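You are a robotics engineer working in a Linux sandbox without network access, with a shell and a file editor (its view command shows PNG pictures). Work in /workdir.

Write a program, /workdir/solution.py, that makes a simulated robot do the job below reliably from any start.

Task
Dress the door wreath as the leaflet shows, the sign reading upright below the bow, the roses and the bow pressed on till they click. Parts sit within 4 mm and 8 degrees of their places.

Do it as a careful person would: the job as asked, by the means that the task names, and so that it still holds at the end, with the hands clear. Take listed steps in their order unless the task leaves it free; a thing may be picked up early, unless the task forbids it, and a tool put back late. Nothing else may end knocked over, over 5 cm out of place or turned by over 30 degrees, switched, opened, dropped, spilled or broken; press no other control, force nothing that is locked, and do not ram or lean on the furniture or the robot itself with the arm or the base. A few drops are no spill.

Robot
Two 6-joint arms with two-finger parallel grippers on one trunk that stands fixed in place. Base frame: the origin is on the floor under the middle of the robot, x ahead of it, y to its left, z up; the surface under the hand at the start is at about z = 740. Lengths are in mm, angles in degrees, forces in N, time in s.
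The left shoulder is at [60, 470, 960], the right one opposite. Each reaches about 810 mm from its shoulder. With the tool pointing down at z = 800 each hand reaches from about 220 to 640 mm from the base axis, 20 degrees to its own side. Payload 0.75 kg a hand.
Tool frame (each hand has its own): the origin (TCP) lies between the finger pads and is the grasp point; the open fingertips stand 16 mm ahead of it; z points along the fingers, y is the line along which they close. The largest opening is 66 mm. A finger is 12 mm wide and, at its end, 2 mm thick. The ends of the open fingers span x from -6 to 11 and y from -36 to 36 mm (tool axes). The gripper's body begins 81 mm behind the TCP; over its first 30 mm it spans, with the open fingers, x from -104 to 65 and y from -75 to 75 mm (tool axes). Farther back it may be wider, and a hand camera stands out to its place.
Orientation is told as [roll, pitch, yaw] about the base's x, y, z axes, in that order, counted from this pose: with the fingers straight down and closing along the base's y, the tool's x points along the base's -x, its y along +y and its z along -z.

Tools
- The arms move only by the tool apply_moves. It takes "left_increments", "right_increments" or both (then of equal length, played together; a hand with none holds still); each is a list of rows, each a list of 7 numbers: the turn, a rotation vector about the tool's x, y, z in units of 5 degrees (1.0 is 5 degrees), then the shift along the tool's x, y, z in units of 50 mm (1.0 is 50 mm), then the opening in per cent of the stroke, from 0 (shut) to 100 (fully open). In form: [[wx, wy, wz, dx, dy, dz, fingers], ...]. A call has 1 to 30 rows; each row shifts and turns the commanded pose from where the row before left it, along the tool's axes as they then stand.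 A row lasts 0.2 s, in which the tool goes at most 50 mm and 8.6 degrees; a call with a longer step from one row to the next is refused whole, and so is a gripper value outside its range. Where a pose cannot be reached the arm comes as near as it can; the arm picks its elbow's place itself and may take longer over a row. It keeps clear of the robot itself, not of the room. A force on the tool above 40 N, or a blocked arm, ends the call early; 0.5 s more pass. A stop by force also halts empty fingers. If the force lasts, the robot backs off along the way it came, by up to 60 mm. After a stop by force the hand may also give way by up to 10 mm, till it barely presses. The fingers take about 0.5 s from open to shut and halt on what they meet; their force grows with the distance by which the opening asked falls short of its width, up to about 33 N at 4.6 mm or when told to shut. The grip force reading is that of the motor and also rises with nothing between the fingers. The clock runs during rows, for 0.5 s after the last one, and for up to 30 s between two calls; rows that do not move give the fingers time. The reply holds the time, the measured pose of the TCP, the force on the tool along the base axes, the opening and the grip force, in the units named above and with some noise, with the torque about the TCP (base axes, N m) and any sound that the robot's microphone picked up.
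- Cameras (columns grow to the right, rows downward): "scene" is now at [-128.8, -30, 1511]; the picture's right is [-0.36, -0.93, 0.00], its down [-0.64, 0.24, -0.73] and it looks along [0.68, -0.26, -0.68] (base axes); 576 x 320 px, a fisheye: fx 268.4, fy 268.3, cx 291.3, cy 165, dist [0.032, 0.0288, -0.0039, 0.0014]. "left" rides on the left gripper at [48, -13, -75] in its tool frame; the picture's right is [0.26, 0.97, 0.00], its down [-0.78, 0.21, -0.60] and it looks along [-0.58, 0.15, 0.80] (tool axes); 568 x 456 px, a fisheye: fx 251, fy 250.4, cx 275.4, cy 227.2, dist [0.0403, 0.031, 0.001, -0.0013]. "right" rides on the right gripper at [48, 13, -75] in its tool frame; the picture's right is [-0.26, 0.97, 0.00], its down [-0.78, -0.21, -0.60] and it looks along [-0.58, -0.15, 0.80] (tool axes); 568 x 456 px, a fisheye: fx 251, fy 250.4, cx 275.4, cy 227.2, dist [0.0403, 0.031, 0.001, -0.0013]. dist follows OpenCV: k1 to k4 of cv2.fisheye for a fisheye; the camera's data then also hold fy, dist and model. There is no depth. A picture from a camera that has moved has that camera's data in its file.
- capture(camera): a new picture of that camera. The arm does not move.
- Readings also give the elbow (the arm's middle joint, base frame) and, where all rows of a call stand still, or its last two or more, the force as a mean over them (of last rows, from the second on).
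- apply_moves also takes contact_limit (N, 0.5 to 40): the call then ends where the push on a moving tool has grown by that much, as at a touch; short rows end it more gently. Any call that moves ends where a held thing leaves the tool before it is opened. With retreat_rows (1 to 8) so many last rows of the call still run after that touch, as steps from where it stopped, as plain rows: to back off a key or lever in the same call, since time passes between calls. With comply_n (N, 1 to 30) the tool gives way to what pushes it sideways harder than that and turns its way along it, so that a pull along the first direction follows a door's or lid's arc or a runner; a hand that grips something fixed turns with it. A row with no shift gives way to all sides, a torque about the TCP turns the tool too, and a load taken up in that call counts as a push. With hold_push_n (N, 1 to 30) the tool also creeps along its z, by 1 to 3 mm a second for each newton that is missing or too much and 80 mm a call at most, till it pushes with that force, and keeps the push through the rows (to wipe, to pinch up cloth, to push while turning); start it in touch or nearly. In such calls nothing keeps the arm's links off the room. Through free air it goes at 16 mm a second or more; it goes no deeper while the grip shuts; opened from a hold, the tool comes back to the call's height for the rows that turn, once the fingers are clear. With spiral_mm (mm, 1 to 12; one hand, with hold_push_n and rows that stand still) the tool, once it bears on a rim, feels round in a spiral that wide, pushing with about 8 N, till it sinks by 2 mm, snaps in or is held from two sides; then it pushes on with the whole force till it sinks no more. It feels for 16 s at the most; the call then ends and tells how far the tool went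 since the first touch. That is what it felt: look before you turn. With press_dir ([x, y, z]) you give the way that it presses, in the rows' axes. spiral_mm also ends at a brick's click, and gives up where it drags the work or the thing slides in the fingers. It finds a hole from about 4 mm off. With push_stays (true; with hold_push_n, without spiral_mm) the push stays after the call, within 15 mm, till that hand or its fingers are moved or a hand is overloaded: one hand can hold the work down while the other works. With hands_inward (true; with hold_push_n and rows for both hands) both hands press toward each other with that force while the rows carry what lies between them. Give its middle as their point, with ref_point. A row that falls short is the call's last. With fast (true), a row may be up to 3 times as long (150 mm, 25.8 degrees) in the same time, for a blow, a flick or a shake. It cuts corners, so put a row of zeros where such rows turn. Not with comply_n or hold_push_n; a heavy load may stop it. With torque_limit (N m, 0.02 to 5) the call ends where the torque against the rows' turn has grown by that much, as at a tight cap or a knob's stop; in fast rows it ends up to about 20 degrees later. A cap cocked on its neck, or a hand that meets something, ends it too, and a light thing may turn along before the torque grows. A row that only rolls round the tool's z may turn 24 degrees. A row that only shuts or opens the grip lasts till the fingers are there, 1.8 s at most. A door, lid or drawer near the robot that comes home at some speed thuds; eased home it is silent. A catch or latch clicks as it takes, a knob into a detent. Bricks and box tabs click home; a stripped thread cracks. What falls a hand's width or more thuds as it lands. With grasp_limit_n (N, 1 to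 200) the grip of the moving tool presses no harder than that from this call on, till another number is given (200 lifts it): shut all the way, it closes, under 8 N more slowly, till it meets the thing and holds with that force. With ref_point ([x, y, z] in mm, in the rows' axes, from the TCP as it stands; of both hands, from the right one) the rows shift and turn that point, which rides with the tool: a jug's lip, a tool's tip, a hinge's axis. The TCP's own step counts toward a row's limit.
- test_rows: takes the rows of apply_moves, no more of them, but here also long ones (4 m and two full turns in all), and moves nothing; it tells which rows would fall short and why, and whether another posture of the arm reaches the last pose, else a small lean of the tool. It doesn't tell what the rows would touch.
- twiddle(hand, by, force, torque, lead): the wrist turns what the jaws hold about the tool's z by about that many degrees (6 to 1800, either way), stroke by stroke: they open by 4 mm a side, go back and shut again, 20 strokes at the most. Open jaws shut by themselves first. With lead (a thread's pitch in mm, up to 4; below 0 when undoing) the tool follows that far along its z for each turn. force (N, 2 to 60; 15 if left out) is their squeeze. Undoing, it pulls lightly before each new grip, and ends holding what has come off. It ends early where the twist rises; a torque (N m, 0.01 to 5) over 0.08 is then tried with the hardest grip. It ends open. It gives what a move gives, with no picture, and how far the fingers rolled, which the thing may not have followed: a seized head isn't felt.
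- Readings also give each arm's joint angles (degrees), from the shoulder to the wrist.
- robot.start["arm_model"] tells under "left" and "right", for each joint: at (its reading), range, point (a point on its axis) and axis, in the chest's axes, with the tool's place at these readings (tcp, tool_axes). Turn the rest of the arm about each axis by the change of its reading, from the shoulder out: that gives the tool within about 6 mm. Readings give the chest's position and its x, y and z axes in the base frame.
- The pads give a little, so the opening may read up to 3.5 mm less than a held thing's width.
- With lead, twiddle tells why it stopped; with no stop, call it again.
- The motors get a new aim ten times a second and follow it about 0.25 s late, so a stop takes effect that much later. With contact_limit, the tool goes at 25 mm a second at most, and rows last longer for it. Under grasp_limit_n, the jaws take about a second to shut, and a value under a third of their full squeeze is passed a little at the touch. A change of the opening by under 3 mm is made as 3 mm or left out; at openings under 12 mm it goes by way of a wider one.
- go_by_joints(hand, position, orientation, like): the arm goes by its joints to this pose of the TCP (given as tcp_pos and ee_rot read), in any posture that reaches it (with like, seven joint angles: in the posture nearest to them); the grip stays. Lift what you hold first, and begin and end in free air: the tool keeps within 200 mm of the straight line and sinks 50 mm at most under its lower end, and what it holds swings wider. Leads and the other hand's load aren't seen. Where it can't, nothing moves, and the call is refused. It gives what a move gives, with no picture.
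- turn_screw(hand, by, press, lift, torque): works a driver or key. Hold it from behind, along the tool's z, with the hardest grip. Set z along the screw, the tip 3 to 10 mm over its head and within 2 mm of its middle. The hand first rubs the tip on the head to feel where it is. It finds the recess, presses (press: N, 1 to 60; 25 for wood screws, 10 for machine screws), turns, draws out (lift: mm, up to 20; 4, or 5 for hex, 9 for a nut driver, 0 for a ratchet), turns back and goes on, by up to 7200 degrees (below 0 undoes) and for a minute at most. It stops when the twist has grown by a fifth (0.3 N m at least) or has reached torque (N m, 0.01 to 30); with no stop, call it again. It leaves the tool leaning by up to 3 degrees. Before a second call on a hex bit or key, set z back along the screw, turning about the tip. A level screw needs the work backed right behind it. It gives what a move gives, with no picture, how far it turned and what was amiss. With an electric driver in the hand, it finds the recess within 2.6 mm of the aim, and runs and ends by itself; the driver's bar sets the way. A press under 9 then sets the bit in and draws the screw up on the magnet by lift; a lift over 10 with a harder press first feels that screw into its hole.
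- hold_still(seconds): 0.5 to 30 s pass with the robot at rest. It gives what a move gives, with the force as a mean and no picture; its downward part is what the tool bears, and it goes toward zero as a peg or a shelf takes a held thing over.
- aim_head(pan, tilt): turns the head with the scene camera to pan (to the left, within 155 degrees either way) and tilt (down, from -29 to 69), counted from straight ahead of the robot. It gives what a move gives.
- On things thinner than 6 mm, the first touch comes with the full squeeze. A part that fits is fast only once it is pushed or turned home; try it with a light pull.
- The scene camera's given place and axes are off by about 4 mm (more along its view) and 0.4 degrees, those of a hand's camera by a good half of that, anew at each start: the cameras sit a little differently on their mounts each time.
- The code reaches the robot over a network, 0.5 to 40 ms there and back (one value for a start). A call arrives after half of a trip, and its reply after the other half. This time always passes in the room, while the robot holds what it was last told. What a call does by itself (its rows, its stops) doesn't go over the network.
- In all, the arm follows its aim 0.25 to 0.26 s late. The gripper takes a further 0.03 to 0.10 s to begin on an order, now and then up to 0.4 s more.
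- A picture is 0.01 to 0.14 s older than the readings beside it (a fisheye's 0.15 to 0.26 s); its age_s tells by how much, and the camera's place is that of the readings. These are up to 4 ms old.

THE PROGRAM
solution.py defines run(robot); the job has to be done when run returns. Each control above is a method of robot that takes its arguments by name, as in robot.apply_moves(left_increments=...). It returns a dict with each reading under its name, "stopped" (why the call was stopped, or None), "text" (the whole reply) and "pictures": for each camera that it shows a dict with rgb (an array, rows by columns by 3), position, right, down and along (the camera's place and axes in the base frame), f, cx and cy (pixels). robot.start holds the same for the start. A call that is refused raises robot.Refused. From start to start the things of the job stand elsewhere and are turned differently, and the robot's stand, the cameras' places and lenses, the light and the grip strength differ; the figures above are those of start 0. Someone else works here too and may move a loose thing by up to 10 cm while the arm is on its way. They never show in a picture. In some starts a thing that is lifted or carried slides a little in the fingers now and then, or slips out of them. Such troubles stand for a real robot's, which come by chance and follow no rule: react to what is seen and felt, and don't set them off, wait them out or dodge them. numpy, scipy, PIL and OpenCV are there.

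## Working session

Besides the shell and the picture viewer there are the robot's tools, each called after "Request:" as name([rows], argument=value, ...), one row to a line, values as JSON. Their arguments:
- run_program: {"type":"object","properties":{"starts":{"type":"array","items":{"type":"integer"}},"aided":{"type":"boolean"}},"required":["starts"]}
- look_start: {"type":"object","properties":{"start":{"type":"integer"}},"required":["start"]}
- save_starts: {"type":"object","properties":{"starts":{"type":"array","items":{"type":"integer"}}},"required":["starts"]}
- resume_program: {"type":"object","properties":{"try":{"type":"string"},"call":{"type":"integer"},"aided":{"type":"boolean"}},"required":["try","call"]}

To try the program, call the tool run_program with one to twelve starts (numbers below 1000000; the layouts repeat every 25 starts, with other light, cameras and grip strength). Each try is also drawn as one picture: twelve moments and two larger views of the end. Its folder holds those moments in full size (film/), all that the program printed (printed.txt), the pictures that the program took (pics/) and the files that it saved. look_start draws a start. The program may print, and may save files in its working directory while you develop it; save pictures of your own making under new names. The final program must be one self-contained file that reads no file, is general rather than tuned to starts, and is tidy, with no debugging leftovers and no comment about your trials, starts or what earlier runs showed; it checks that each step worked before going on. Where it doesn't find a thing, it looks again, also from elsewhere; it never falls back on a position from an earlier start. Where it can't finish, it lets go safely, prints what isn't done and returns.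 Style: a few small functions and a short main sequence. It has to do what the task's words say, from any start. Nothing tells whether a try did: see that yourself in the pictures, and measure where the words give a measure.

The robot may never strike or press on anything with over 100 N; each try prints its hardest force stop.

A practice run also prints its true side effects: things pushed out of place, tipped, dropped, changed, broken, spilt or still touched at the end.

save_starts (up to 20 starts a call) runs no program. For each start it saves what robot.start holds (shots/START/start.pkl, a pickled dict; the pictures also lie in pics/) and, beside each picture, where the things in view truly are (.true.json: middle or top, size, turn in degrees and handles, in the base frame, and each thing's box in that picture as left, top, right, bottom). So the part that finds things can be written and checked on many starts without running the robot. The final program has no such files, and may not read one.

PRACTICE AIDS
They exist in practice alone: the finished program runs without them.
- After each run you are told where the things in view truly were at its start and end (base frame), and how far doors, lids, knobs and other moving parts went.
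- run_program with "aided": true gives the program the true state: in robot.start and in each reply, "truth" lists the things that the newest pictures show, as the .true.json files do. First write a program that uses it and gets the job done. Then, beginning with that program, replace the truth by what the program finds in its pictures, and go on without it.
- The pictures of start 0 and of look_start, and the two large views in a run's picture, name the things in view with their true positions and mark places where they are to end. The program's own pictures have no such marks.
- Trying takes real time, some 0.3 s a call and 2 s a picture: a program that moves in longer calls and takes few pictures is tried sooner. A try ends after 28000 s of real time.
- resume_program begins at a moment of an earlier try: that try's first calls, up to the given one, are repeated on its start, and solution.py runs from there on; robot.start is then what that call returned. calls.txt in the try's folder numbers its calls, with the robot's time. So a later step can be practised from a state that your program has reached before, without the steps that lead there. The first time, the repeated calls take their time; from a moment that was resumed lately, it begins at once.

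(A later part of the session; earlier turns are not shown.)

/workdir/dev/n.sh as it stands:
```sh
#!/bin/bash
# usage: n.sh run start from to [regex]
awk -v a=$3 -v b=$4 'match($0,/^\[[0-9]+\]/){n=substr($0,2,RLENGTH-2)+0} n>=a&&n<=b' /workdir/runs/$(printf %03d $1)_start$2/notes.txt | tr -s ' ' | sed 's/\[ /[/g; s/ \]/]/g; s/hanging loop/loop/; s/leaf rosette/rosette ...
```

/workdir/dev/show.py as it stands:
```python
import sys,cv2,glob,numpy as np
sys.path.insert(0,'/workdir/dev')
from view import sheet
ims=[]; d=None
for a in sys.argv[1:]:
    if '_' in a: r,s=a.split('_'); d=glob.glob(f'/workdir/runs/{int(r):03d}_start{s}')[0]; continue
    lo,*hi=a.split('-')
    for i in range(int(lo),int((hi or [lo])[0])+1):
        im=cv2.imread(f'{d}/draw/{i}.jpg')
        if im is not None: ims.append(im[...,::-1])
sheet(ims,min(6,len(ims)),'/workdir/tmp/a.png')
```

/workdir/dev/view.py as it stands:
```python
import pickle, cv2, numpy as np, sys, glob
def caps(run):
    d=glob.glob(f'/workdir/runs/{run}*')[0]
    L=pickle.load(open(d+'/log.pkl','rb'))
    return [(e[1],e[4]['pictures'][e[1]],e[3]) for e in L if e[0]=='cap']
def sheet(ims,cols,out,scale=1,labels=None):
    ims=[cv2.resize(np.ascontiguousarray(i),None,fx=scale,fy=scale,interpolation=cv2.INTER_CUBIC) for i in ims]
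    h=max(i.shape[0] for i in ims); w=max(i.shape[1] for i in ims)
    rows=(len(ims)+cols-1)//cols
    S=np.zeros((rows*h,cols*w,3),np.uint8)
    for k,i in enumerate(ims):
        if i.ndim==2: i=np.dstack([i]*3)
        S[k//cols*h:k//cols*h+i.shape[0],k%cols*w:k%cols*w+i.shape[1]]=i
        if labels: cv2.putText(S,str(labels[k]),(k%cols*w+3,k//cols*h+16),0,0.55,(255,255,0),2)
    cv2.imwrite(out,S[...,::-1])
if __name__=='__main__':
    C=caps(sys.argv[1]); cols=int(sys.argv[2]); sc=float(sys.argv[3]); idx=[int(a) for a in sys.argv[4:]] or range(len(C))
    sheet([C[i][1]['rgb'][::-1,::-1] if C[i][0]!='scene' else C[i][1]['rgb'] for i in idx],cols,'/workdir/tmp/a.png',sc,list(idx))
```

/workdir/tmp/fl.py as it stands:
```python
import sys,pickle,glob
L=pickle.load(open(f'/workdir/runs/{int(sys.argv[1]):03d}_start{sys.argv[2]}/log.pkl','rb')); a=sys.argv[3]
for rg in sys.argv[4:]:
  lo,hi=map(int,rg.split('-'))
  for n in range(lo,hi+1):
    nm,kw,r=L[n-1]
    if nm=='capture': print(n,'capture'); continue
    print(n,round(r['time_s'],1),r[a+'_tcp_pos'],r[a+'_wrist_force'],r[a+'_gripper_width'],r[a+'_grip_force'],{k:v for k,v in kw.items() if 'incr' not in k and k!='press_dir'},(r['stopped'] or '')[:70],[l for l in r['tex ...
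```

```bash
cd /workdir; W=190 dev/n.sh 035 22 250 1200 | head -140
```

```text
[254] ring 0.66 [413.5 39.8 774.5] 0.9 [0.4 -0.7 -0.4] ringerr [-9.5 7.8] 0.9 #19
[254] note left [('lea', 633, 243, 0.83), ('lea', 468, 408, 0.8), ('sig', 363, 300, 0.79)]
[268] inspect rosette 0.52 [627.9 241.8 748.8] 0 -39 parterr [-14 12.8 -0.2] T 0 yaw 1 #22
[268] plan rosette 1 left 3.3
[275] last look rosette 0.55 [-0.5 0.1 0.3] parterr [-14.4 12.9 0.2] T 0 yaw 1 #23
[279] grab rosette 13.8 [1.5 0.3 0.5] [22.9 51.9 68.2 -5.7 30.9 11]
[282] in_hand rosette 0.37 [0.7 0.2 -0.9] [2.4 -0.4 8] #24
[282] goal 0 2.2
[286] in_hand rosette 0.38 [0.7 0.2 -0.8] [1.8 -0.6 7.8] #25
[286] ring 0.61 [413 40.3 775.5] 0.8 [-0.5 0.5 0.9] ringerr [-10 8.3] 0.8 #26
[290] in_hand rosette 0.39 [0.8 0.2 -0.8] [1.6 -0.7 7.7] #27
[290] ring 0.64 [413 40.2 775] 0.8 [-0 -0 -0.5] ringerr [-10 8.2] 0.8 #28
[293] hover [-0.3 -0.1 25.6] [49 56 49 -2 46 10] TRUE [-1.6 0.2 23] tilt 2 yaw -3
[294] sink 0.89
[295] slide [1 -1.2 2.3]
[295] slide [1 -1.2 2.3]
[295] slide [1 -1.2 2.3]
[314] ring 0.48 [413.2 39.9 775.1] 0.8 [0.2 -0.3 0.1] ringerr [-9.8 7.9] 0.8 #29
[314] check rosette 0.45 [-0.4 -0.3 0.1] 0.1 -1.9 ringerr [-9.8 7.9] 0.8 parterr [-8.5 9.5 -0.1] T 0 yaw 1 #32
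[314] reach rosette (3,) left [1.3350016749516214, 0.8418938707993089]
[332] ring 0.58 [413.8 39.7 774.7] 0.8 [0.6 -0.3 -0.4] ringerr [-9.2 7.7] 0.8 #33
[332] note left [('lea', 468, 408, 0.8), ('sig', 363, 300, 0.81)]
[346] inspect rosette 0.51 [467.4 405.5 748.8] 0 67 parterr [-17.7 9.6 -0.2] T 0 yaw 1 #36
[346] plan rosette 1 left 1.6
[353] last look rosette 0.56 [-0.7 -0.1 1] parterr [-18.3 9.5 0.8] T 0 yaw 1 #37
[356] grab rosette 14.6 [0.8 0.2 -0.9] [9.1 33.9 98.9 1.4 47.5 14.1]
[359] in_hand rosette 0.54 [-0.2 0.2 -0.2] [-0.4 -0.3 -0.2] #38
[359] goal 0 1.0
[363] in_hand rosette 0.49 [-0.2 0.2 -0.2] [-0.6 -0.3 -0.2] #39
[363] ring 0.21 [413.4 39.5 775] 1.0 [-0.4 -0.2 0.3] ringerr [-9.6 7.5] 1.0 #40
[366] in_hand rosette 0.5 [-0.1 0.1 -0.3] [-0.5 -0.3 -0.2] #41
[369] in_hand rosette 0.49 [0 0.2 -0.4] [-0.5 -0.3 -0.4] #42
[372] in_hand rosette 0.52 [0.2 0.1 -0.6] [-0.5 -0.3 -0.4] #43
[372] ring 0.59 [413.3 40.2 774.7] 1.0 [-0.5 0.5 -0] ringerr [-9.7 8.2] 1.0 #44
[375] in_hand rosette 0.49 [0.1 0.2 -0.4] [-0.6 -0.3 -0.5] #45
[375] ring 0.0 [413.3 40.2 775] 1.0 [0 0 0.3] ringerr [-9.7 8.2] 1.0 #46
[378] in_hand rosette 0.47 [0 0.2 -0.3] [-0.5 -0.4 -0.6] #47
[378] ring 0.43 [413 40.4 775.6] 1.2 [-0.3 0.2 0.9] ringerr [-10 8.4] 1.2 #48
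[383] hover [-0.2 -0.1 26] [51 34 87 2 60 -11] TRUE [-0.8 -0.1 25] tilt 1 yaw 0
[384] sink 0.56
[385] slide [0.2 0.4 0.3]
[385] slide [0.2 0.4 0.3]
[385] slide [0.2 0.4 0.3]
[405] ring 0.5 [412.5 40.8 775.2] 1.0 [-0.5 0.4 -0.4] ringerr [-10.5 8.8] 1.0 #49
[405] check rosette 0.46 [-0.2 0 -0] 0.2 -0.2 ringerr [-10.5 8.8] 1.0 parterr [-12.1 6.7 0.1] T 0 yaw 1 #52
[425] ring 0.51 [412.5 40.8 775.3] 0.8 [-0 -0 0.1] ringerr [-10.5 8.8] 0.8 #53
[425] note right [('red', 444, -261, 0.98), ('red', 366, -153, 0.95), ('red', 315, -405, 0.95), ('red', 567, -378, 0.94), ('whi', 444, -408, 0.93), ('whi', 498, -135, 0.87), ('whi', 672, -32
[444] ring 0.54 [413.2 40.2 774.8] 1.0 [0.7 -0.7 -0.4] ringerr [-9.8 8.2] 1.0 #54
[444] note left [('sig', 363, 300, 0.77), ('whi', 672, 177, 0.45)]
[458] inspect rosette 0.44 [709.2 401.4 739.6] 1 29 parterr [-17.7 14.4 -0.4] T 0 yaw 1 #57
[458] plan rosette 1 left 5.1
[465] last look rosette 0.45 [-0.1 0.1 0.1] parterr [-17.8 14.5 -0.3] T 0 yaw 1 #58
[469] grab rosette 14.9 [0.9 0.2 -0.7] [7.6 57.6 63.2 -9.6 19.9 13.6]
[472] in_hand rosette 0.49 [-0.8 0.1 0] [0.5 -0.3 -0.6] #59
[472] goal 0 2.0
[476] in_hand rosette 0.48 [-0.8 0.1 -0] [0.3 -0.2 -0.7] #60
[476] ring 0.56 [412.8 40.2 775.2] 1.0 [-0.3 0.1 0.4] ringerr [-10.2 8.2] 1.0 #61
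[479] in_hand rosette 0.48 [-0.8 0.1 0] [0.3 -0.2 -0.7] #62
[479] ring 0.56 [412.8 40 774.9] 0.9 [-0 -0.3 -0.4] ringerr [-10.2 8] 0.9 #63
[481] hover [0.3 -0.2 26.5] [27 46 73 48 59 -101] TRUE [0.8 -1.1 26] tilt 0 yaw 0
[482] sink -0.36
[483] slide [-0 -0.8 0.5]
[483] slide [-0 -0.8 0.5]
[483] slide [-0 -0.8 0.5]
[503] ring 0.49 [412.8 40.4 774.8] 0.8 [0 0.5 -0.1] ringerr [-10.2 8.4] 0.8 #64
[503] check rosette 0.46 [-0.1 -0.1 0] 0.3 0.3 ringerr [-10.2 8.4] 0.8 parterr [-11.9 10.4 0.4] T 0 yaw 1 #67
[503] reach sign (2, 6) left [0.8537184629069737, 0.5135889472301368]
[522] ring 0.5 [413.4 39.9 774.6] 0.8 [0.6 -0.5 -0.2] ringerr [-9.6 7.9] 0.8 #68
[522] note left [('sig', 363, 300, 0.79)]
[536] inspect sign 0.71 [364 302.6 761.3] 2 1 parterr [-16 7.6 2.3] T 0 yaw 1 #71
[536] plan sign 1 left 1.5
[543] last look sign 0.77 [0.3 2.2 -1.2] parterr [-15.8 9.8 1.1] T 0 yaw 1 #72
[548] grab sign 39.2 [-0.2 0.7 -1.1] [22.8 22.8 121.1 18.8 33.3 -82.4]
[551] in_hand sign 0.72 [-0.3 -0.1 0.4] [-0.4 -0.1 0.5] #73
[551] goal 0 0.5
[555] in_hand sign 0.72 [-0.3 -0.1 0.2] [-0.3 -0 0.5] #74
[555] ring 0.48 [413 40 775.2] 0.8 [-0.5 0.1 0.6] ringerr [-10 8] 0.8 #75
[558] in_hand sign 0.75 [-0.3 -0.1 0.1] [-0.3 -0 0.5] #76
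[558] ring 0.5 [413 40 775.1] 0.7 [0 0 -0.1] ringerr [-10 8] 0.7 #77
[560] hover [0.6 0.3 25.4] [48 47 64 8 62 -46] TRUE [1 -1 24] tilt 1 yaw 0
[561] sink 0.78
[561] slide [0.8 0.3 12.3]
[562] >> [] stopped in row 3 (left hand): it sank and bears again, or is held from two sides; the commanded pose is now the measured one
[562] slide [-1.3 2.8 0.6]
[562] slide [-1.3 2.8 0.6]
[582] ring 0.54 [411.9 42.1 775.2] 0.9 [-1.1 2.1 0] ringerr [-9.1 8.1] 0.9 #78
[582] check sign 0.74 [-0.1 -1.1 1.4] 0.9 0.1 ringerr [-9.1 8.1] 0.9 parterr [-10.1 8 1.6] T 0 yaw 1 #81
[582] reach loop (0,) right [2.106692246300394, 1.5370818069782493]
[601] ring 0.56 [411.7 42.2 776.3] 0.9 [-0.3 0.2 1.1] ringerr [-9.3 8.2] 0.9 #82
[601] note right [('red', 363, -150, 0.97), ('red', 441, -264, 0.95), ('red', 570, -378, 0.94), ('red', 312, -405, 0.93), ('whi', 447, -408, 0.9), ('whi', 498, -138, 0.88), ('whi', 678, -285
[615] inspect loop 0.56 [611.6 -197.1 750.6] 2 129 parterr [-4.4 12.1 2.6] T 1 yaw 2 #85
[615] plan loop 1 None inf
[615] plan loop 73 right 9.2
[615] plan loop 145 right 8.5
[622] last look loop 0.53 [0.5 0.3 -0.2] parterr [-3.9 12.4 2.4] T 1 yaw 3 #86
[629] grab loop 14.0 [0.6 0.7 -0.1] [18.5 52.9 67.2 32.1 41.1 -68.6]
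[632] in_hand loop 0.6 [-1 0.1 -1.4] [0.9 -0.6 1.5] #87
[632] goal 137 7.6
[637] in_hand loop 0.65 [-1 0.1 -1.3] [0.8 -0.6 1.4] #88
[659] inspect loop 0.53 [560 -201.4 751.4] 2 39 parterr [-5.5 11.5 3.4] T 1 yaw 0 #91
[659] plan loop 1 right 3.4
[666] last look loop 0.52 [0.7 -0.1 -0.3] parterr [-4.8 11.4 3.1] T 1 yaw 1 #92
[671] grab loop 14.9 [1.1 -0.1 0.3] [13.9 50.7 76.4 52.2 51.9 -109.4]
[674] in_hand loop 0.49 [-0.2 -0.6 -0.6] [2.3 -0.2 -3] #93
[674] goal 0 2.4
[678] in_hand loop 0.55 [-0.2 -0.6 -0.5] [2.1 -0.2 -3] #94
[678] ring 0.53 [412 42.1 774.2] 1.1 [0.3 -0.2 -2.1] ringerr [-9 8.1] 1.1 #95
[681] in_hand loop 0.57 [-0.2 -0.7 -0.5] [2.3 -0.1 -3] #96
[681] ring 0.49 [412.6 41.7 774.9] 1.3 [0.6 -0.4 0.8] ringerr [-8.4 7.7] 1.3 #97
[684] hover [0.1 -0.3 24.9] [47 52 62 4 25 -7] TRUE [1.5 -2 20] tilt 4 yaw 0
[685] sink 1.06
[686] slide [0.9 -0.1 2.1]
[686] slide [0.9 -0.1 2.1]
[686] slide [0.9 -0.1 2.1]
[703] ring 0.54 [412.6 42.3 775.6] 0.7 [-0 0.6 0.7] ringerr [-9.4 9.3] 0.7 #98
[703] check loop 0.47 [-1.3 -1.8 5.5] 11.6 2.8 ringerr [-9.4 9.3] 0.7 parterr [-11.2 8.7 15.6] T 9 yaw 3 #101
[703] plan loop 1 left 2.9
[710] last look loop 0.38 [-0.7 2.4 -1.2] parterr [-12 11.1 14.4] T 9 yaw 1 #102
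[717] grab loop 13.5 [1 -0.2 1.1] [43.8 51.4 61.7 -5.5 41.2 24.9]
[720] in_hand loop 0.43 [1.6 -0.1 0.7] [-0.2 -0 -0.1] #103
[720] goal 0 1.2
[724] in_hand loop 0.51 [1.6 -0 0.7] [-0.3 -0 -0] #104
[724] ring 0.45 [411.4 42.5 775.3] 1.3 [-1.2 0.2 -0.3] ringerr [-9.6 8.5] 1.3 #105
[728] in_hand loop 0.56 [1.6 0 0.7] [-0.3 -0.1 -0] #106
[728] ring 0.42 [411.6 43.3 773.9] 1.1 [0.2 0.7 -1.4] ringerr [-9.4 9.3] 1.1 #107
[730] hover [0.4 0.4 26.2] [47 46 71 -23 33 39] TRUE [3.5 0.5 23] tilt 2 yaw -1
[731] sink 0.87
[732] slide [0.9 -2.1 3.1]
[732] slide [0.9 -2.1 3.1]
[732] slide [0.9 -2.1 3.1]
[751] ring 0.51 [413.9 41.1 774.8] 0.9 [2.4 -2.2 1] ringerr [-9.1 8.1] 0.9 #108
[751] check loop 0.44 [-1.4 0.2 2.4] 9.7 0.1 ringerr [-9.1 8.1] 0.9 parterr [-11 10.8 12.4] T 8 yaw 1 #111
[751] reach red rose (1,) right [2.13782465598785, 0.2359847966396575]
[770] ring 0.53 [413.1 42.2 775.9] 0.6 [-0.8 1.1 1.1] ringerr [-9.9 9.2] 0.6 #112
[770] note right [('red', 363, -150, 0.97), ('red', 441, -261, 0.95), ('red', 312, -405, 0.94), ('red', 570, -378, 0.94), ('whi', 447, -408, 0.93), ('whi', 498, -135, 0.88), ('whi', 678, -28
[784] inspect red rose 0.66 [359.9 -152.9 749.6] 0 3 parterr [-5.1 7.1 0.6] T 0 yaw -3 #115
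[784] plan red rose 1 left 3.1
[792] last look red rose 0.51 [-1.2 0.7 -0.3] parterr [-6.3 7.8 0.4] T 0 yaw -3 #116
[792] settle 0 [5.4 0.8 -0.5]
[799] grab red rose 51.6 [0.1 -0.4 -1.1] [63.4 61.8 49.6 1.8 29.2 -1.5]
```

```bash
cd /workdir; W=170 dev/n.sh 35 16 150 2100 | grep -v -E "slide|\] ring|settle" | head -90
```

```text
[157] grab peg 4.0 [0.9 0.2 0.4] [51.7 38.9 82.2 8.8 45.3 -16.5]
[170] top [0.34, -0.11, -0.12, -0.13, -0.13, -0.42, -0.13, -0.3]
[170] reach loop (0,) right [3.335973901848778, 1.159156913717002]
[189] top [0.59, 0.05, 0.1, -0.46, -0.26, -0.38, -0.31, -0.4]
[189] note right [('red', 402, -137, 0.98), ('red', 480, -335, 0.97), ('red', 321, -32, 0.96), ('red', 303, -326, 0.94), ('han', 540, -44, 0.84), ('bow', 597, -200, 0.92)
[203] inspect loop 0.57 [574.9 -73.5 748.6] 1 141 parterr [-2.5 9.6 0.6] T 1 yaw 3 #11
[203] plan loop 1 None inf
[203] plan loop 73 right 12.1
[203] plan loop 145 right 10.5
[210] last look loop 0.54 [-0.5 -0.6 0.6] parterr [-3 9 1.3] T 1 yaw 2 #12
[218] grab loop 14.8 [-0.2 0.3 -0.8] [35.6 57.9 55.6 7.8 42 -25.1]
[221] in_hand loop 0.64 [-0.6 -0.2 0.1] [0.6 0.1 1.5] #13
[221] goal 134 8.3
[226] in_hand loop 0.6 [-0.5 -0.1 -0.3] [1.4 -0.1 1.8] #14
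[250] inspect loop 0.45 [382.4 -95.8 748.3] 3 22 parterr [-4.2 6.5 0.3] T 1 yaw 1 #17
[250] plan loop 1 left 4.3
[258] last look loop 0.45 [1.9 -1.2 -0.3] parterr [-2.3 5.3 0.1] T 1 yaw 2 #18
[265] grab loop 14.8 [-0 -1.5 0.9] [57.9 56.5 59.7 10.2 32.8 -13.9]
[268] in_hand loop 0.52 [-0.9 0.6 -1] [1.1 -0.6 1] #19
[268] goal 0 2.2
[272] in_hand loop 0.54 [-0.8 0.6 -0.8] [1.2 -0.7 1.3] #20
[278] in_hand loop 0.54 [-0.8 0.6 -0.9] [1.2 -0.7 1.3] #22
[281] hover [-0 -0.2 25.3] [30 37 88 44 43 -84] TRUE [-0.5 0.2 26] tilt 0 yaw 1
[282] sink -0.3
[303] check loop 0.46 [-1.2 0.3 1.7] 8.6 -0.1 ringerr [-6.2 6.6] 1.4 parterr [-7 9.2 10.5] T 8 yaw 0 #27
[303] reach bow (0,) right [inf, 0.5595459558995219]
[323] note right [('red', 480, -335, 0.97), ('red', 318, -32, 0.97), ('red', 402, -137, 0.96), ('red', 303, -323, 0.95), ('bow', 594, -200, 0.92), ('whi', 315, -134, 0.88
[337] inspect bow 0.54 [603.3 -193.5 748.1] 0 -9 parterr [-0.5 9.6 -0.9] T 0 yaw 1 #31
[337] within grasp [1.2513322170013623, inf, inf]
[347] check loop 0.48 [-0.6 0.7 1.2] 9.3 0.5 ringerr [-5.9 6] 1.5 parterr [-6.2 9.1 10.5] T 8 yaw 1 #35
[347] plan bow 1 None inf
[347] plan bow 73 right 19.9
[347] plan bow 145 right 19.9
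[353] last look bow 0.46 [-0.1 -0 0.5] parterr [-0.7 9.6 -0.4] T 0 yaw 1 #36
[358] grab bow 12.8 [0.5 0.9 -0.5] [18.7 56 57.6 29.8 57.4 -81.8]
[361] in_hand bow 0.38 [-0.2 -0.4 -0.6] [0.6 0.2 0] #37
[361] goal 67 18.6
[366] in_hand bow 0.39 [-0.2 -0.2 -0.7] [0.4 0.1 -0] #38
[390] inspect bow 0.56 [556 -88.3 749] 0 -61 parterr [-2.8 8.2 -0] T 0 yaw 0 #41
[390] within grasp [0.6103391266386797, inf, inf]
[400] check loop 0.47 [-0.9 0.3 1.6] 9.3 0.8 ringerr [-5.9 5.6] 1.5 parterr [-6.4 8.4 10.7] T 8 yaw 1 #45
[400] plan bow 1 None inf
[400] plan bow 73 right 19.1
[400] plan bow 145 right 19.1
[406] last look bow 0.08 [0.6 1.1 0] parterr [74.4 40.4 -0] T 0 yaw -7 #46
[406] TROUBLE the bow is no longer where it was
[413] reach bow (0,) right [inf, 0.5579211584716844]
[431] note right [('red', 399, -137, 0.98), ('red', 480, -335, 0.97), ('red', 324, -32, 0.96), ('red', 303, -326, 0.95), ('bow', 468, -116, 0.91), ('whi', 390, -215, 0.84
[445] inspect bow 0.54 [479.4 -120.4 748.8] 0 -52 parterr [-2.8 7.2 -0.2] T 0 yaw 1 #50
[445] within grasp [0.7533460460547896, inf, inf]
[455] check loop 0.49 [-0.8 0.1 1.8] 9.7 1.1 ringerr [-5.9 5.9] 1.5 parterr [-6.4 8.5 10.9] T 8 yaw 2 #54
[455] plan bow 1 None inf
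[455] plan bow 73 right 19.1
[455] plan bow 145 right 19.1
[461] last look bow 0.49 [-0.5 -0.1 0.2] parterr [-3.3 7 -0] T 0 yaw 1 #55
[465] grab bow 12.8 [0.7 1 0.9] [40.3 41.9 81.2 -4 42.7 -0.3]
[468] in_hand bow 0.45 [-0.3 -0.6 -0.2] [0.5 0.1 0.2] #56
[468] goal 111 18.3
[473] in_hand bow 0.47 [-0.3 -0.7 -0.2] [0.7 0.2 0.2] #57
[496] inspect bow 0.55 [529.5 -178 748.8] 0 -52 parterr [-1.7 7.6 -0.2] T 0 yaw 1 #60
[496] within grasp [0.3089725043003163, inf, inf]
[506] check loop 0.47 [-0.9 0.8 1.4] 9.0 -0.2 ringerr [-5.9 5.8] 1.5 parterr [-6.5 9 10.9] T 8 yaw 0 #64
[506] plan bow 1 None inf
[506] plan bow 73 right 20.1
[506] plan bow 145 right 18.8
[512] last look bow 0.5 [-0.3 -0.1 0.2] parterr [-2 7.5 -0] T 0 yaw 1 #65
[517] grab bow 12.8 [0.2 -0.6 -0.5] [31.3 43.2 78.9 -0.2 44 -12.2]
[520] in_hand bow 0.43 [-0.3 0.1 -0.3] [-1.4 -0 1.7] #66
[520] goal 110 18.3
[525] in_hand bow 0.45 [-0.2 0 -0.2] [-1.2 -0 1.7] #67
[548] inspect bow 0.56 [559.4 -223.2 748.7] 1 -50 parterr [-0.2 8.1 -0.3] T 0 yaw 1 #70
[548] within grasp [0.3312381450490208, inf, inf]
[558] check loop 0.49 [-0.7 0.4 1.5] 9.2 0.6 ringerr [-5.9 5.9] 1.5 parterr [-6.2 8.7 10.3] T 8 yaw 1 #74
[558] plan bow 1 None inf
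[558] plan bow 73 right 19.4
[558] plan bow 145 right 18.6
[564] last look bow 0.48 [-0.2 0 0.1] parterr [-0.4 8.1 -0.2] T 0 yaw 1 #75
[571] grab bow 12.8 [-0.6 0.4 -0.2] [24.8 41.7 83 5.7 37.2 -25.1]
[574] in_hand bow 0.41 [-0 -0.3 -0.4] [-0.3 0 0.5] #76
[574] goal 142 18.3
[579] in_hand bow 0.43 [0 0 -0.4] [-0.8 0.1 0.4] #77
[602] inspect bow 0.54 [557.5 -225.4 748.5] 0 -78 parterr [-0.8 8.4 -0.5] T 0 yaw 1 #80
[602] within grasp [0.32812199581161894, inf, inf]
[612] check loop 0.47 [-0.7 0.1 1.5] 9.3 0.9 ringerr [-6 5.7] 1.4 parterr [-6.3 8 10.2] T 8 yaw 1 #84
[612] plan bow 1 None inf
[612] plan bow 73 right 19.5
[612] plan bow 145 right 18.7
[618] last look bow 0.49 [-0.7 0.3 0.3] parterr [-1.5 8.7 -0.2] T 0 yaw 1 #85
[623] grab bow 12.8 [1 -0.5 -0.9] [27.8 43.9 77.6 -9.1 45.3 16.4]
[626] in_hand bow 0.44 [-0.3 -1.2 -0.3] [1.6 0.2 0.3] #86
```

```bash
cd /workdir; W=170 dev/n.sh 35 22 280 1200 | grep -v -E "slide|\] ring|note|reach|top " | head -100
```

```text
[290] check loop 0.49 [-1.4 -0.5 2.3] 9.4 1.2 ringerr [-9.5 9.6] 0.7 parterr [-11.4 10.3 12.8] T 9 yaw 2 #25
[341] inspect bow 0.24 [598.9 257.1 750.4] 23 106 parterr [-96.8 578.5 20.4] T 48 yaw 118 #30
[356] inspect bow 0.26 [438.1 403.1 745.8] 23 139 parterr [-257.7 724.6 15.8] T 48 yaw 151 #33
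[409] inspect bow 0.2 [477.8 240.8 755.6] 35 157 parterr [-218 562.3 25.6] T 48 yaw 169 #38
[424] inspect bow 0.23 [489.2 277.1 747.3] 22 118 parterr [-206.5 598.6 17.3] T 48 yaw 130 #41
[439] inspect bow 0.25 [438.7 403.5 754.4] 25 -129 parterr [-257 725 24.4] T 48 yaw -117 #44
[455] inspect bow 0.33 [679.4 -302.1 748.7] 55 -7 parterr [-16.3 19.4 18.7] T 48 yaw 5 #47
[455] within grasp [26.161307867881213, 12.983614439604878, 11.174072778892697]
[455] plan bow 72 right 22.9
[462] last look bow 0.27 [2 -0.9 1] #48
[475] grab bow 0.0 [-3.2 -5 -8.8] [20.6 58.1 61 -32.1 30.4 -38.6]
[475] TROUBLE the fingers did not close on the bow as they should
[482] take hold peg [0.6 -40 0] right 0 1.7
[496] grab peg 4.1 [-2.8 2.4 2] [48.2 42.5 74.7 -2.2 52.7 3.3]
[544] inspect bow 0.31 [397.9 -122 749.3] 23 -115 parterr [2.9 9.9 13.3] T 33 yaw -20 #54
[597] inspect bow 0.31 [390.4 -122.4 756.4] 1 -100 parterr [-4.6 9.5 20.4] T 33 yaw -5 #59
[597] within grasp [4.115493979799215, inf, inf]
[611] check loop 0.49 [-0.8 -0.5 2.4] 9.7 2.1 ringerr [-9.1 10.1] 1.0 parterr [-10.5 10.9 13.2] T 9 yaw 1 #63
[611] plan bow 1 right 8.5
[611] plan bow 73 right 8.5
[611] plan bow 145 right 8.5
[617] last look bow 0.43 [-2.2 -2.6 0.2] parterr [-6.8 6.9 20.6] T 33 yaw 1 #64
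[620] settle 0 [5.8 -1.4 7.3]
[621] settle 1 [6.9 -1.1 6.9]
[622] settle 2 [7.4 -0.6 6.4]
[623] settle 3 [7.7 -0.6 6.3]
[624] TROUBLE the right arm stopped short: something is in the way
[663] inspect bow 0.24 [408.1 -134.6 761.2] 48 -41 parterr [13.1 -2.7 24.2] T 34 yaw 54 #68
[716] inspect bow 0.24 [408.8 -134.5 760.5] 48 -40 parterr [13.9 -2.5 23.5] T 34 yaw 55 #73
[732] inspect bow 0.24 [490 273.6 744] 22 87 parterr [95 405.6 7] T 34 yaw -178 #76
[747] inspect bow 0.25 [603.7 250.7 745.6] 23 -155 parterr [208.8 382.6 8.6] T 34 yaw -60 #79
[801] inspect bow 0.3 [387.8 -122.9 760.1] 1 -98 parterr [-7.1 9.1 23.1] T 34 yaw -3 #84
[817] inspect bow 0.25 [605 249.4 743.6] 23 -152 parterr [210.1 381.4 6.6] T 34 yaw -57 #87
[817] within grasp [2.7782631807031186, inf, inf]
[829] check loop 0.45 [-2.2 1.1 4.5] 9.0 1.1 ringerr [-8.6 8.2] 1.4 parterr [-11.4 11.9 14.8] T 9 yaw 0 #91
[829] plan loop 1 right 3.3
[836] last look loop 0.45 [-0.4 -2.9 -0.3] parterr [-11.8 9 14.5] T 9 yaw 2 #92
[837] settle 1 [-0.8 -0 -7]
[839] settle 0 [2 -0.7 5.7]
[845] grab loop 4.1 [1.6 -0.1 1.1] [42.2 55.8 54 11.8 42.9 -16.7]
[845] TROUBLE the fingers did not close on the loop as they should
[864] check loop 0.48 [-0.7 -0.6 1.8] 8.2 1.4 ringerr [-9.5 10.1] 1.3 parterr [-9.9 10.4 12.5] T 8 yaw 2 #96
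[864] plan bow 1 None inf
[864] plan bow 73 left 10.8
[864] plan bow 145 left 10.8
[871] last look bow 0.17 [0.4 0.1 0.5] parterr [208.5 387.5 5.1] T 48 yaw -58 #97
[871] TROUBLE the bow is no longer where it was
[949] inspect bow 0.23 [403.3 -105.3 751.1] 1 136 parterr [6.4 32.6 12.1] T 48 yaw -129 #103
[965] inspect bow 0.24 [440 395.7 745.6] 20 -112 parterr [43.1 533.7 6.6] T 48 yaw -17 #106
[980] inspect bow 0.25 [604.6 249.6 744.1] 23 -152 parterr [207.6 387.5 5.1] T 48 yaw -57 #109
[980] within grasp [2.818901999111946, inf, inf]
[992] check loop 0.46 [-2.1 0.5 3.9] 8.5 0.2 ringerr [-8.9 9.2] 1.5 parterr [-10.5 11 14] T 8 yaw 1 #113
[992] plan bow 1 None inf
[992] plan bow 73 left 12.6
[992] plan bow 145 left 12.6
[998] last look bow 0.16 [-5.6 0.4 -0] parterr [202 387.9 5.1] T 48 yaw -61 #114
[998] TROUBLE the bow is no longer where it was
[1037] inspect bow 0.26 [442.8 403.2 744.6] 24 144 parterr [45.8 541.1 5.6] T 48 yaw -121 #118
[1037] within grasp [2.163183389457086, inf, inf]
[1049] check loop 0.46 [-1.9 0.5 3.7] 8.4 0.2 ringerr [-8.7 9.3] 1.5 parterr [-10.2 11.1 13.7] T 8 yaw 1 #122
[1049] plan bow 1 left 5.3
[1055] last look bow 0.15 [-0.2 -0.7 0.1] parterr [45.7 540.4 5.7] T 48 yaw -120 #123
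[1055] TROUBLE the bow is no longer where it was
[1133] inspect bow 0.43 [393.1 -116.4 754.1] 45 -94 parterr [-3.8 21.6 15.1] T 48 yaw 1 #129
[1133] within grasp [3.7243826748350637, inf, inf]
[1146] check loop 0.51 [-0.8 0.1 1.7] 8.2 0.7 ringerr [-9.6 10.3] 1.2 parterr [-10 11.2 12.5] T 8 yaw 1 #133
[1146] plan bow 1 None inf
[1146] plan bow 73 right 14.1
[1146] plan bow 145 right 14.1
[1153] last look bow 0.49 [-0.3 -2.4 0.8] parterr [-4.1 19.2 15.9] T 48 yaw 1 #134
[1160] grab bow 26.2 [0.6 1.9 1.3] [30.2 32 120.7 100.6 33.6 100.8]
[1160] TROUBLE the fingers did not close on the bow as they should
[1200] inspect bow 0.25 [401.3 -121.5 744.8] 1 -122 parterr [4.3 15.4 5.8] T 48 yaw -27 #138
```

```bash
cd /workdir; W=170 dev/n.sh 35 1 400 1200 | grep -v -E "slide|\] ring|note|reach|top " | head -70; W=170 dev/n.sh 35 24 230 1200 | grep -v -E "slide|note|reach|top " | head -70
```

```text
[407] inspect bow 0.45 [681.3 -363 748.3] 32 157 parterr [18.1 18.8 29.3] T 33 yaw 3 #37
[407] within grasp [2.316335108272038, inf, inf]
[419] check loop 0.5 [-0.2 0.3 1.3] 9.6 3.2 ringerr [9.3 12.4] 1.0 parterr [8.6 14.7 11.1] T 9 yaw 1 #41
[419] take hold loop [0 0 0] right 0 4.0
[425] settle 0 [3.7 -1.1 5]
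[432] grab loop 14.9 [-0.5 0.5 -0.9] [39.8 54.8 61.3 13 29 -22.5]
[450] check loop 0.47 [-0.8 0.5 0.6] 8.1 -0.5 ringerr [10 12.7] 1.1 parterr [8.6 14.9 10] T 8 yaw 1 #46
[450] plan bow 1 right 30.1
[450] plan bow 73 right 18.7
[450] plan bow 145 right 18.7
[456] last look bow 0.45 [-2.1 -0.5 0.6] parterr [16 18.2 29.9] T 33 yaw 4 #47
[462] settle 1 [2.3 -1.2 4.4]
[468] grab bow 0.0 [3.2 -2.7 5.6] [10.1 57 50.8 -10.8 62.8 125.6]
[468] TROUBLE the fingers did not close on the bow as they should
[507] inspect bow 0.5 [683.5 -367.8 741.2] 1 169 parterr [17.2 12.9 1.2] T 0 yaw 0 #51
[507] within grasp [2.4354529910465925, inf, inf]
[519] check loop 0.42 [-0.4 0.7 -0.7] 7.8 -0.7 ringerr [8.8 12] 1.1 parterr [7.8 14.3 8.6] T 8 yaw 0 #55
[519] plan bow 1 None inf
[519] plan bow 73 right 20.6
[519] plan bow 145 right 20.6
[525] last look bow 0.48 [-1.2 0.7 0.6] parterr [16 13.6 1.7] T 0 yaw 0 #56
[534] grab bow 3.2 [0.6 -0.2 2.3] [19.3 59.5 53.1 -41.6 61.9 122.1]
[534] TROUBLE the fingers did not close on the bow as they should
[572] inspect bow 0.51 [688.3 -368.9 740.3] 1 -179 parterr [17.3 13.1 0.3] T 0 yaw 1 #60
[572] within grasp [3.588606856623982, inf, inf]
[583] check loop 0.46 [-1.2 -0.1 -0.9] 7.2 0.9 ringerr [10 12.7] 1.2 parterr [8.4 14.3 9] T 8 yaw 2 #64
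[583] plan bow 1 right 35.2
[583] plan bow 73 right 22.7
[583] plan bow 145 right 22.7
[589] last look bow 0.45 [-2.1 -1 0.5] parterr [15.2 12.1 0.8] T 0 yaw 1 #65
[596] grab bow 13.0 [0.2 -0.2 -0] [0.2 60.8 49.8 30.9 62.2 -97.8]
[599] in_hand bow 0.26 [-2.1 0.5 -0.4] [-1.3 0.4 -0.1] #66
[599] goal 142 18.8
[604] in_hand bow 0.24 [-2 0.1 -0.4] [-0.6 0.3 -0.4] #67
[626] inspect bow 0.48 [656.6 -316.2 750.2] 1 151 parterr [15.9 13.8 1.2] T 0 yaw 1 #70
[626] within grasp [0.8982604533626977, inf, inf]
[638] check loop 0.49 [-0.4 0.3 1.5] 9.0 -0.1 ringerr [8.8 12.3] 1.0 parterr [7.9 14 10.5] T 8 yaw 1 #74
[638] plan bow 1 None inf
[638] plan bow 73 right 19.8
[638] plan bow 145 right 18.6
[644] last look bow 0.51 [-1 0.5 0.2] parterr [15 14.3 1.4] T 0 yaw 0 #75
[644] settle 0 [0.2 -3.7 -5.5]
[645] settle 1 [-1.2 -0.6 -5.8]
[652] grab bow 0.0 [2 0.8 3.2] [21.9 60.3 45.7 -27.5 72 141.3]
[652] TROUBLE the fingers did not close on the bow as they should
[691] inspect bow 0.3 [642.1 -307.9 749.2] 1 152 parterr [16.3 14 10.2] T 48 yaw 3 #79
[691] within grasp [0.7678940090214285, inf, inf]
[703] check loop 0.44 [-1.5 -0 4.7] 10.6 0.1 ringerr [9.3 12.3] 1.1 parterr [7.2 13.9 14] T 8 yaw 1 #83
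[703] plan bow 1 None inf
[703] plan bow 73 right 19.7
[703] plan bow 145 right 17.9
[709] last look bow 0.27 [0.5 1.5 0.5] parterr [16.9 15.4 10.7] T 48 yaw 2 #84
[717] grab bow 3.2 [1.9 -0.8 3.3] [24.9 63.5 40.7 -30.8 77.6 -36.1]
[717] TROUBLE the fingers did not close on the bow as they should
[756] inspect bow 0.52 [662.3 -315.5 749.3] 1 163 parterr [16.7 12.8 0.3] T 0 yaw 1 #88
[756] within grasp [1.5735824952950077, inf, inf]
[768] check loop 0.5 [-0.8 -0.3 3.9] 10.5 0.4 ringerr [8.7 12.1] 1.0 parterr [7.4 13.2 12.6] T 8 yaw 1 #92
[768] plan bow 1 None inf
[768] plan bow 73 right 20.5
[768] plan bow 145 right 19.6
[774] last look bow 0.51 [-1.5 0.3 0.6] parterr [15.2 13.1 0.9] T 0 yaw 1 #93
[786] grab bow 15.5 [0.2 -0.3 0.5] [20.5 62.9 40.1 -23.7 74.4 104.4]
[789] in_hand bow 0.09 [1.3 -1 0.1] [1.7 0 -0.2] #94
[789] goal 118 11.0
[794] in_hand bow 0.09 [0.2 -0.6 0] [1.3 0 -0.2] #95
[816] inspect bow 0.49 [657.7 -320.6 750.5] 1 -124 parterr [16.6 13.3 1.5] T 0 yaw 1 #98
[816] within grasp [0.9753948691672834, inf, inf]
[828] check loop 0.46 [-0.5 1.3 -0.7] 7.6 -1.3 ringerr [9.6 12.4] 1.2 parterr [8.5 15.4 8.6] T 8 yaw 0 #102
[828] plan bow 1 right 9.0
[828] plan bow 73 right 9.0
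[243] ring 0.65 [421.9 29 775.1] -0.7 [-0.8 -0.5 0] ringerr [-2.1 -2] 0.3 #16
[243] check loop 0.48 [-1 -0.4 2.2] 9.6 1.2 ringerr [-2.1 -2] 0.3 parterr [-2.6 -2.5 12.1] T 9 yaw 1 #19
[261] ring 0.63 [421.7 29.2 774.9] -0.9 [-0.2 0.2 -0.2] ringerr [-2.3 -1.8] 0.1 #20
[275] inspect bow 0.46 [638.6 -378.7 743] 45 -98 parterr [-0.9 9.2 13] T 48 yaw -1 #23
[275] within grasp [1.8468194760174423, 18.381891035018302, inf]
[287] ring 0.64 [421.8 28.8 774.8] -0.6 [0.1 -0.4 -0.1] ringerr [-2.2 -2.2] 0.4 #24
[287] check loop 0.48 [-1.1 -0.6 2.6] 9.7 1.3 ringerr [-2.2 -2.2] 0.4 parterr [-2.9 -2.9 12.4] T 9 yaw 1 #27
[287] plan bow 1 right 7.0
[293] last look bow 0.39 [-0.7 0.4 0.2] parterr [-1.7 9.6 13.2] T 48 yaw 0 #28
[299] grab bow 12.9 [2 0.1 2.5] [-2.1 44.3 96.8 111.3 25.6 -70.9]
[300] >> [] stopped in row 3 (right hand): the held thing left the tool; the commanded pose is now the measured one
[300] TROUBLE the right arm stopped short: stopped in row 3 (right hand): the held thing left the tool; the commanded pose is now the measured one
[321] inspect bow 0.45 [638.8 -380.2 742.9] 45 -100 parterr [-0.3 9.7 12.9] T 48 yaw -1 #31
[321] within grasp [1.8504123549949618, 21.84661469165203, inf]
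[333] ring 0.65 [421.8 28.9 775] -0.7 [0.1 0.1 0.2] ringerr [-2.2 -3.1] 0.3 #32
[333] check loop 0.48 [-0.8 -0.7 2] 9.7 1.7 ringerr [-2.2 -3.1] 0.3 parterr [-2.5 -3 11.8] T 9 yaw 1 #35
[333] plan bow 1 right 11.3
[333] plan bow 73 right 8.4
[333] plan bow 145 right 8.4
[339] last look bow 0.48 [-0.9 -0 0.5] parterr [-1.2 9.6 13.4] T 48 yaw -1 #36
[345] grab bow 12.5 [1.6 0.2 1.9] [-4.5 50.1 74.9 50.2 45.4 -23.6]
[348] in_hand bow 0.49 [0 -1.5 0.9] [3.1 0.2 -1.5] #37
[348] goal 61 6.6
[353] in_hand bow 0.48 [0.1 -1.6 0.9] [3.2 0.2 -1.5] #38
[375] inspect bow 0.56 [573.5 -292.6 747.8] 0 -121 parterr [-3.3 -3.3 -1.2] T 0 yaw 0 #41
[375] within grasp [0.48139346902874597, inf, inf]
[387] ring 0.65 [422 28.8 775] -0.7 [0.2 -0.1 0] ringerr [-2 -3.2] 0.3 #42
[387] check loop 0.49 [-0.7 -0.2 1.5] 9.6 1.1 ringerr [-2 -3.2] 0.3 parterr [-2.1 -2.5 11.4] T 9 yaw 0 #45
[387] plan bow 1 right 4.1
[393] last look bow 0.47 [-0.6 -0.3 0.2] parterr [-3.9 -3.6 -1] T 0 yaw 0 #46
[399] grab bow 12.9 [-2.1 -1.8 0.5] [30.9 42.4 89.1 -54.3 43.6 100.8]
[402] in_hand bow 0.38 [0.5 -0.3 -0.8] [-0.2 -0 -2.3] #47
[402] goal 0 3.0
[406] in_hand bow 0.35 [0.7 -0.5 -0.6] [-0.2 -0 -1.9] #48
[406] ring 0.51 [422.2 29.4 775.2] -0.7 [0.2 0.6 0.2] ringerr [-1.8 -2.6] 0.3 #49
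[409] in_hand bow 0.36 [0.7 -0.6 -0.6] [-0.1 0 -1.9] #50
[409] ring 0.51 [422.1 29.3 775.3] -0.8 [-0.1 -0.1 0.1] ringerr [-1.9 -2.7] 0.2 #51
[417] settle 7 [-1.6 -2.1 -5.8]
[419] hover [-0.2 -0.4 15.3] [38 61 40 39 57 -66] TRUE [-1 -1.9 15.5] tilt 1 yaw -2
[420] sink 3.83
[421] seek False [1.7 1.4 0.3]
[422] press 13 False [1.7 1.7 -0.5]
[423] >> ['heard: snap'] None
[423] press 18 True [1.6 1.9 -1.4]
[440] ring 0.51 [424.6 23.8 775.3] 3.2 [2.4 -5.5 -0] ringerr [-1.4 -2.2] 0.2 #52
[440] check bow 0.52 [0.2 -0.4 -0] 0.7 -5.6 ringerr [-1.4 -2.2] 0.2 parterr [-1.4 -2.3 0] T 0 yaw 1 #55
[440] take hold bow [0 0 0] left 0 2.81
[446] ring 0.48 [423.8 23.3 775.1] 3.1 [-0.7 -0.4 -0.2] ringerr [-2.2 -2.7] 0.1 #56
[456] grab bow 12.9 [0.2 1.2 -1.6] [31.7 55.4 51.8 42.5 57.7 -72.9]
[476] ring 0.43 [425.6 18.9 774.4] 7.3 [1.7 -4.5 -0.7] ringerr [-2.4 -1.1] 0.3 #57
[476] check bow 0.51 [-0.3 -0.2 1.8] 0.3 -6.1 ringerr [-2.4 -1.1] 0.3 parterr [-1.4 -1.8 0] T 0 yaw 0 #60
[476] take hold bow [0 0 0] left 0 2.55
[481] ring 0.49 [425.5 17.9 775.1] 7.4 [-0.1 -0.9 0.6] ringerr [-2.5 -2.1] 0.4 #61
[493] grab bow 12.9 [-0.1 -0.1 1.1] [32 53.6 55 42.3 54.5 -70.4]
[513] ring 0.43 [426.6 11.4 774.7] 11.9 [1.1 -6.5 -0.4] ringerr [-2.4 -1.6] -0.1 #62
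[513] check bow 0.5 [-0.2 -0.4 1] 0.5 -6.0 ringerr [-2.4 -1.6] -0.1 parterr [-1.6 -1.6 -0.1] T 0 yaw 0 #65
[513] take hold bow [0 0 0] left 0 2.17
[518] ring 0.49 [426.5 10.6 775] 12.0 [-0 -0.9 0.3] ringerr [-2.5 -2.4] 0.0 #66
[526] grab bow 12.9 [0 0 0.6] [32.5 51.9 58.6 42.1 50.5 -66.6]
[546] ring 0.43 [428.4 4.5 774.5] 16.2 [1.9 -6.1 -0.5] ringerr [-1.6 -1.5] 0.2 #67
[546] check bow 0.51 [-0.1 -0.4 1.4] 0.8 -6.2 ringerr [-1.6 -1.5] 0.2 parterr [-1.3 -2.1 -0.2] T 0 yaw 0 #70
[546] take hold bow [0 0 0] left 0 1.99
[551] ring 0.47 [428 3.8 775.2] 16.5 [-0.4 -0.7 0.7] ringerr [-2 -2.2] 0.5 #71
[558] grab bow 12.9 [0 0.2 0.5] [33 50 62.3 41.6 46.1 -63.4]
[564] TROUBLE the bow does not lie as it should
[585] ring 0.42 [431 -2.6 774.8] 21.2 [3 -6.4 -0.4] ringerr [-2 -1.6] 0.2 #72
[585] check loop 0.54 [-1.3 0.8 1.5] 4.5 3.3 ringerr [-2 -1.6] 0.2 parterr [-3.9 -1.3 4.1] T 3 yaw -2 #75
[586] real time 493.695743560791 cpu 62.728422467 pictures 109
```

```bash
cd /workdir; python3 tmp/fl.py 35 22 right 456-478; python3 dev/show.py 35_22 45-48; grep -h -A8 "take hold bow" runs/02*/notes.txt runs/03[0-3]*/notes.txt | grep -E "take hold bow|check bow" | cut -c1-150; echo; grep -h "check bow" runs/02[5-9]*/notes.txt | cut -c1-150 | awk '{print $4,$5,$6,$7,$8,$9}' | tr '\n' ';'
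```

```text
456 638.9 [653.3, -331.5, 873.8] [-9.4, -2.6, 0.6] 28.6 0.0 {}  []
457 639.8 [653.3, -331.5, 873.8] [-8.7, -2.1, -0.4] 28.6 0.0 {}  []
458 640.9 [648.1, -333.0, 892.6] [14.4, 4.7, -1.1] 28.6 0.1 {}  []
459 644.8 [694.4, -285.4, 895.1] [14.2, 5.6, -0.3] 28.6 0.1 {}  []
460 646.9 [696.6, -284.8, 805.2] [-0.7, 0.1, 2.4] 28.6 0.1 {}  []
461 647.6 [696.7, -284.8, 805.0] [-0.4, -0.6, 2.4] 28.6 0.0 {}  []
462 capture
463 648.6 [698.0, -286.4, 801.3] [12.0, 4.7, -4.5] 28.6 0.0 {}  []
464 649.6 [697.9, -284.0, 802.9] [12.1, 4.6, -4.1] 28.6 0.1 {}  []
465 651.4 [696.3, -282.1, 774.8] [-5.9, -3.0, 3.8] 28.6 0.0 {}  []
466 652.2 [696.8, -282.1, 774.9] [-3.7, -0.6, 2.1] 28.6 0.0 {}  []
467 653.2 [697.4, -281.5, 773.8] [-9.9, -3.2, 5.3] 28.6 0.0 {}  []
468 654.1 [698.3, -283.6, 773.7] [-7.2, -2.6, 4.1] 28.4 0.1 {}  []
469 655.0 [698.3, -284.1, 773.5] [-2.7, -1.3, 5.5] 28.1 0.1 {}  []
470 655.9 [698.2, -284.1, 773.4] [5.1, 2.9, 5.9] 28.1 0.0 {}  []
471 656.9 [698.2, -284.2, 773.0] [5.1, 3.3, 7.0] 27.8 0.1 {}  []
472 657.8 [698.2, -284.2, 772.9] [8.1, 3.6, 7.4] 27.8 0.0 {}  []
473 658.7 [698.0, -284.4, 772.7] [0.9, 0.4, 10.3] 27.3 0.0 {}  []
474 659.6 [694.6, -289.3, 763.4] [0.8, 0.6, 1.0] 0.0 23.5 {'grasp_limit_n': 40}  []
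475 660.5 [694.4, -289.3, 763.0] [0.6, 0.3, 1.8] 0.0 23.5 {'grasp_limit_n': 40}  []
476 666.0 [694.8, -288.6, 764.1] [4.9, 2.2, 5.7] 5.1 0.0 {}  []
477 667.0 [694.8, -288.6, 764.1] [5.0, 3.0, 5.7] 5.1 0.0 {}  []
478 669.7 [693.6, -293.1, 882.8] [0.1, -0.5, -3.8] 5.1 0.1 {}  []

0.49 [-0.6 -1.3 0.2] 0.4 -3.3;0.48 [-0.6 -0.8 1.2] 0.5 -4.1;0.5 [ 0.4 -0.4 0.3] 0.5;0.52 [-0.4 -0.2 0.2] 0.3 -2.3;0.44 [-0.5 -0.2 1.2] 0.2 3.1;0.45 [-0.6 0.2 0.7] 0.4 -0.5;0.48 [0.2 0.3 0.5] 0.5 2.0;0.45 [-0.7 -0.7 1.2] 0.2 -2.7;0.45 [-0.5 -0.3 0.9] 0.2 -3.7;0.46 [0.3 0.5 1.1] 0.8 1.2;0.46 [-0.5 0.2 0.8] 0.4 0.8;0.49 [-0.1 -0.3 0.5] 0.6 -2.7;0.51 [-0.9 -0.6 0.9] 0.6 -1.2;0.44 [-0.7 -0.2 0.9] 0.4 3.0;0.45 [ 0.1 -0.8 0.9] 0.8;0.5 [-0.6 -0.3 0.7] 0.8 -1.6;0.52 [-0.1 0.2 -0. ] 1.3;0.48 [-0.7 -0.2 1.2] 0.7 -2.5;0.5 [-0.1 -0.3 1. ] 0.5;
```

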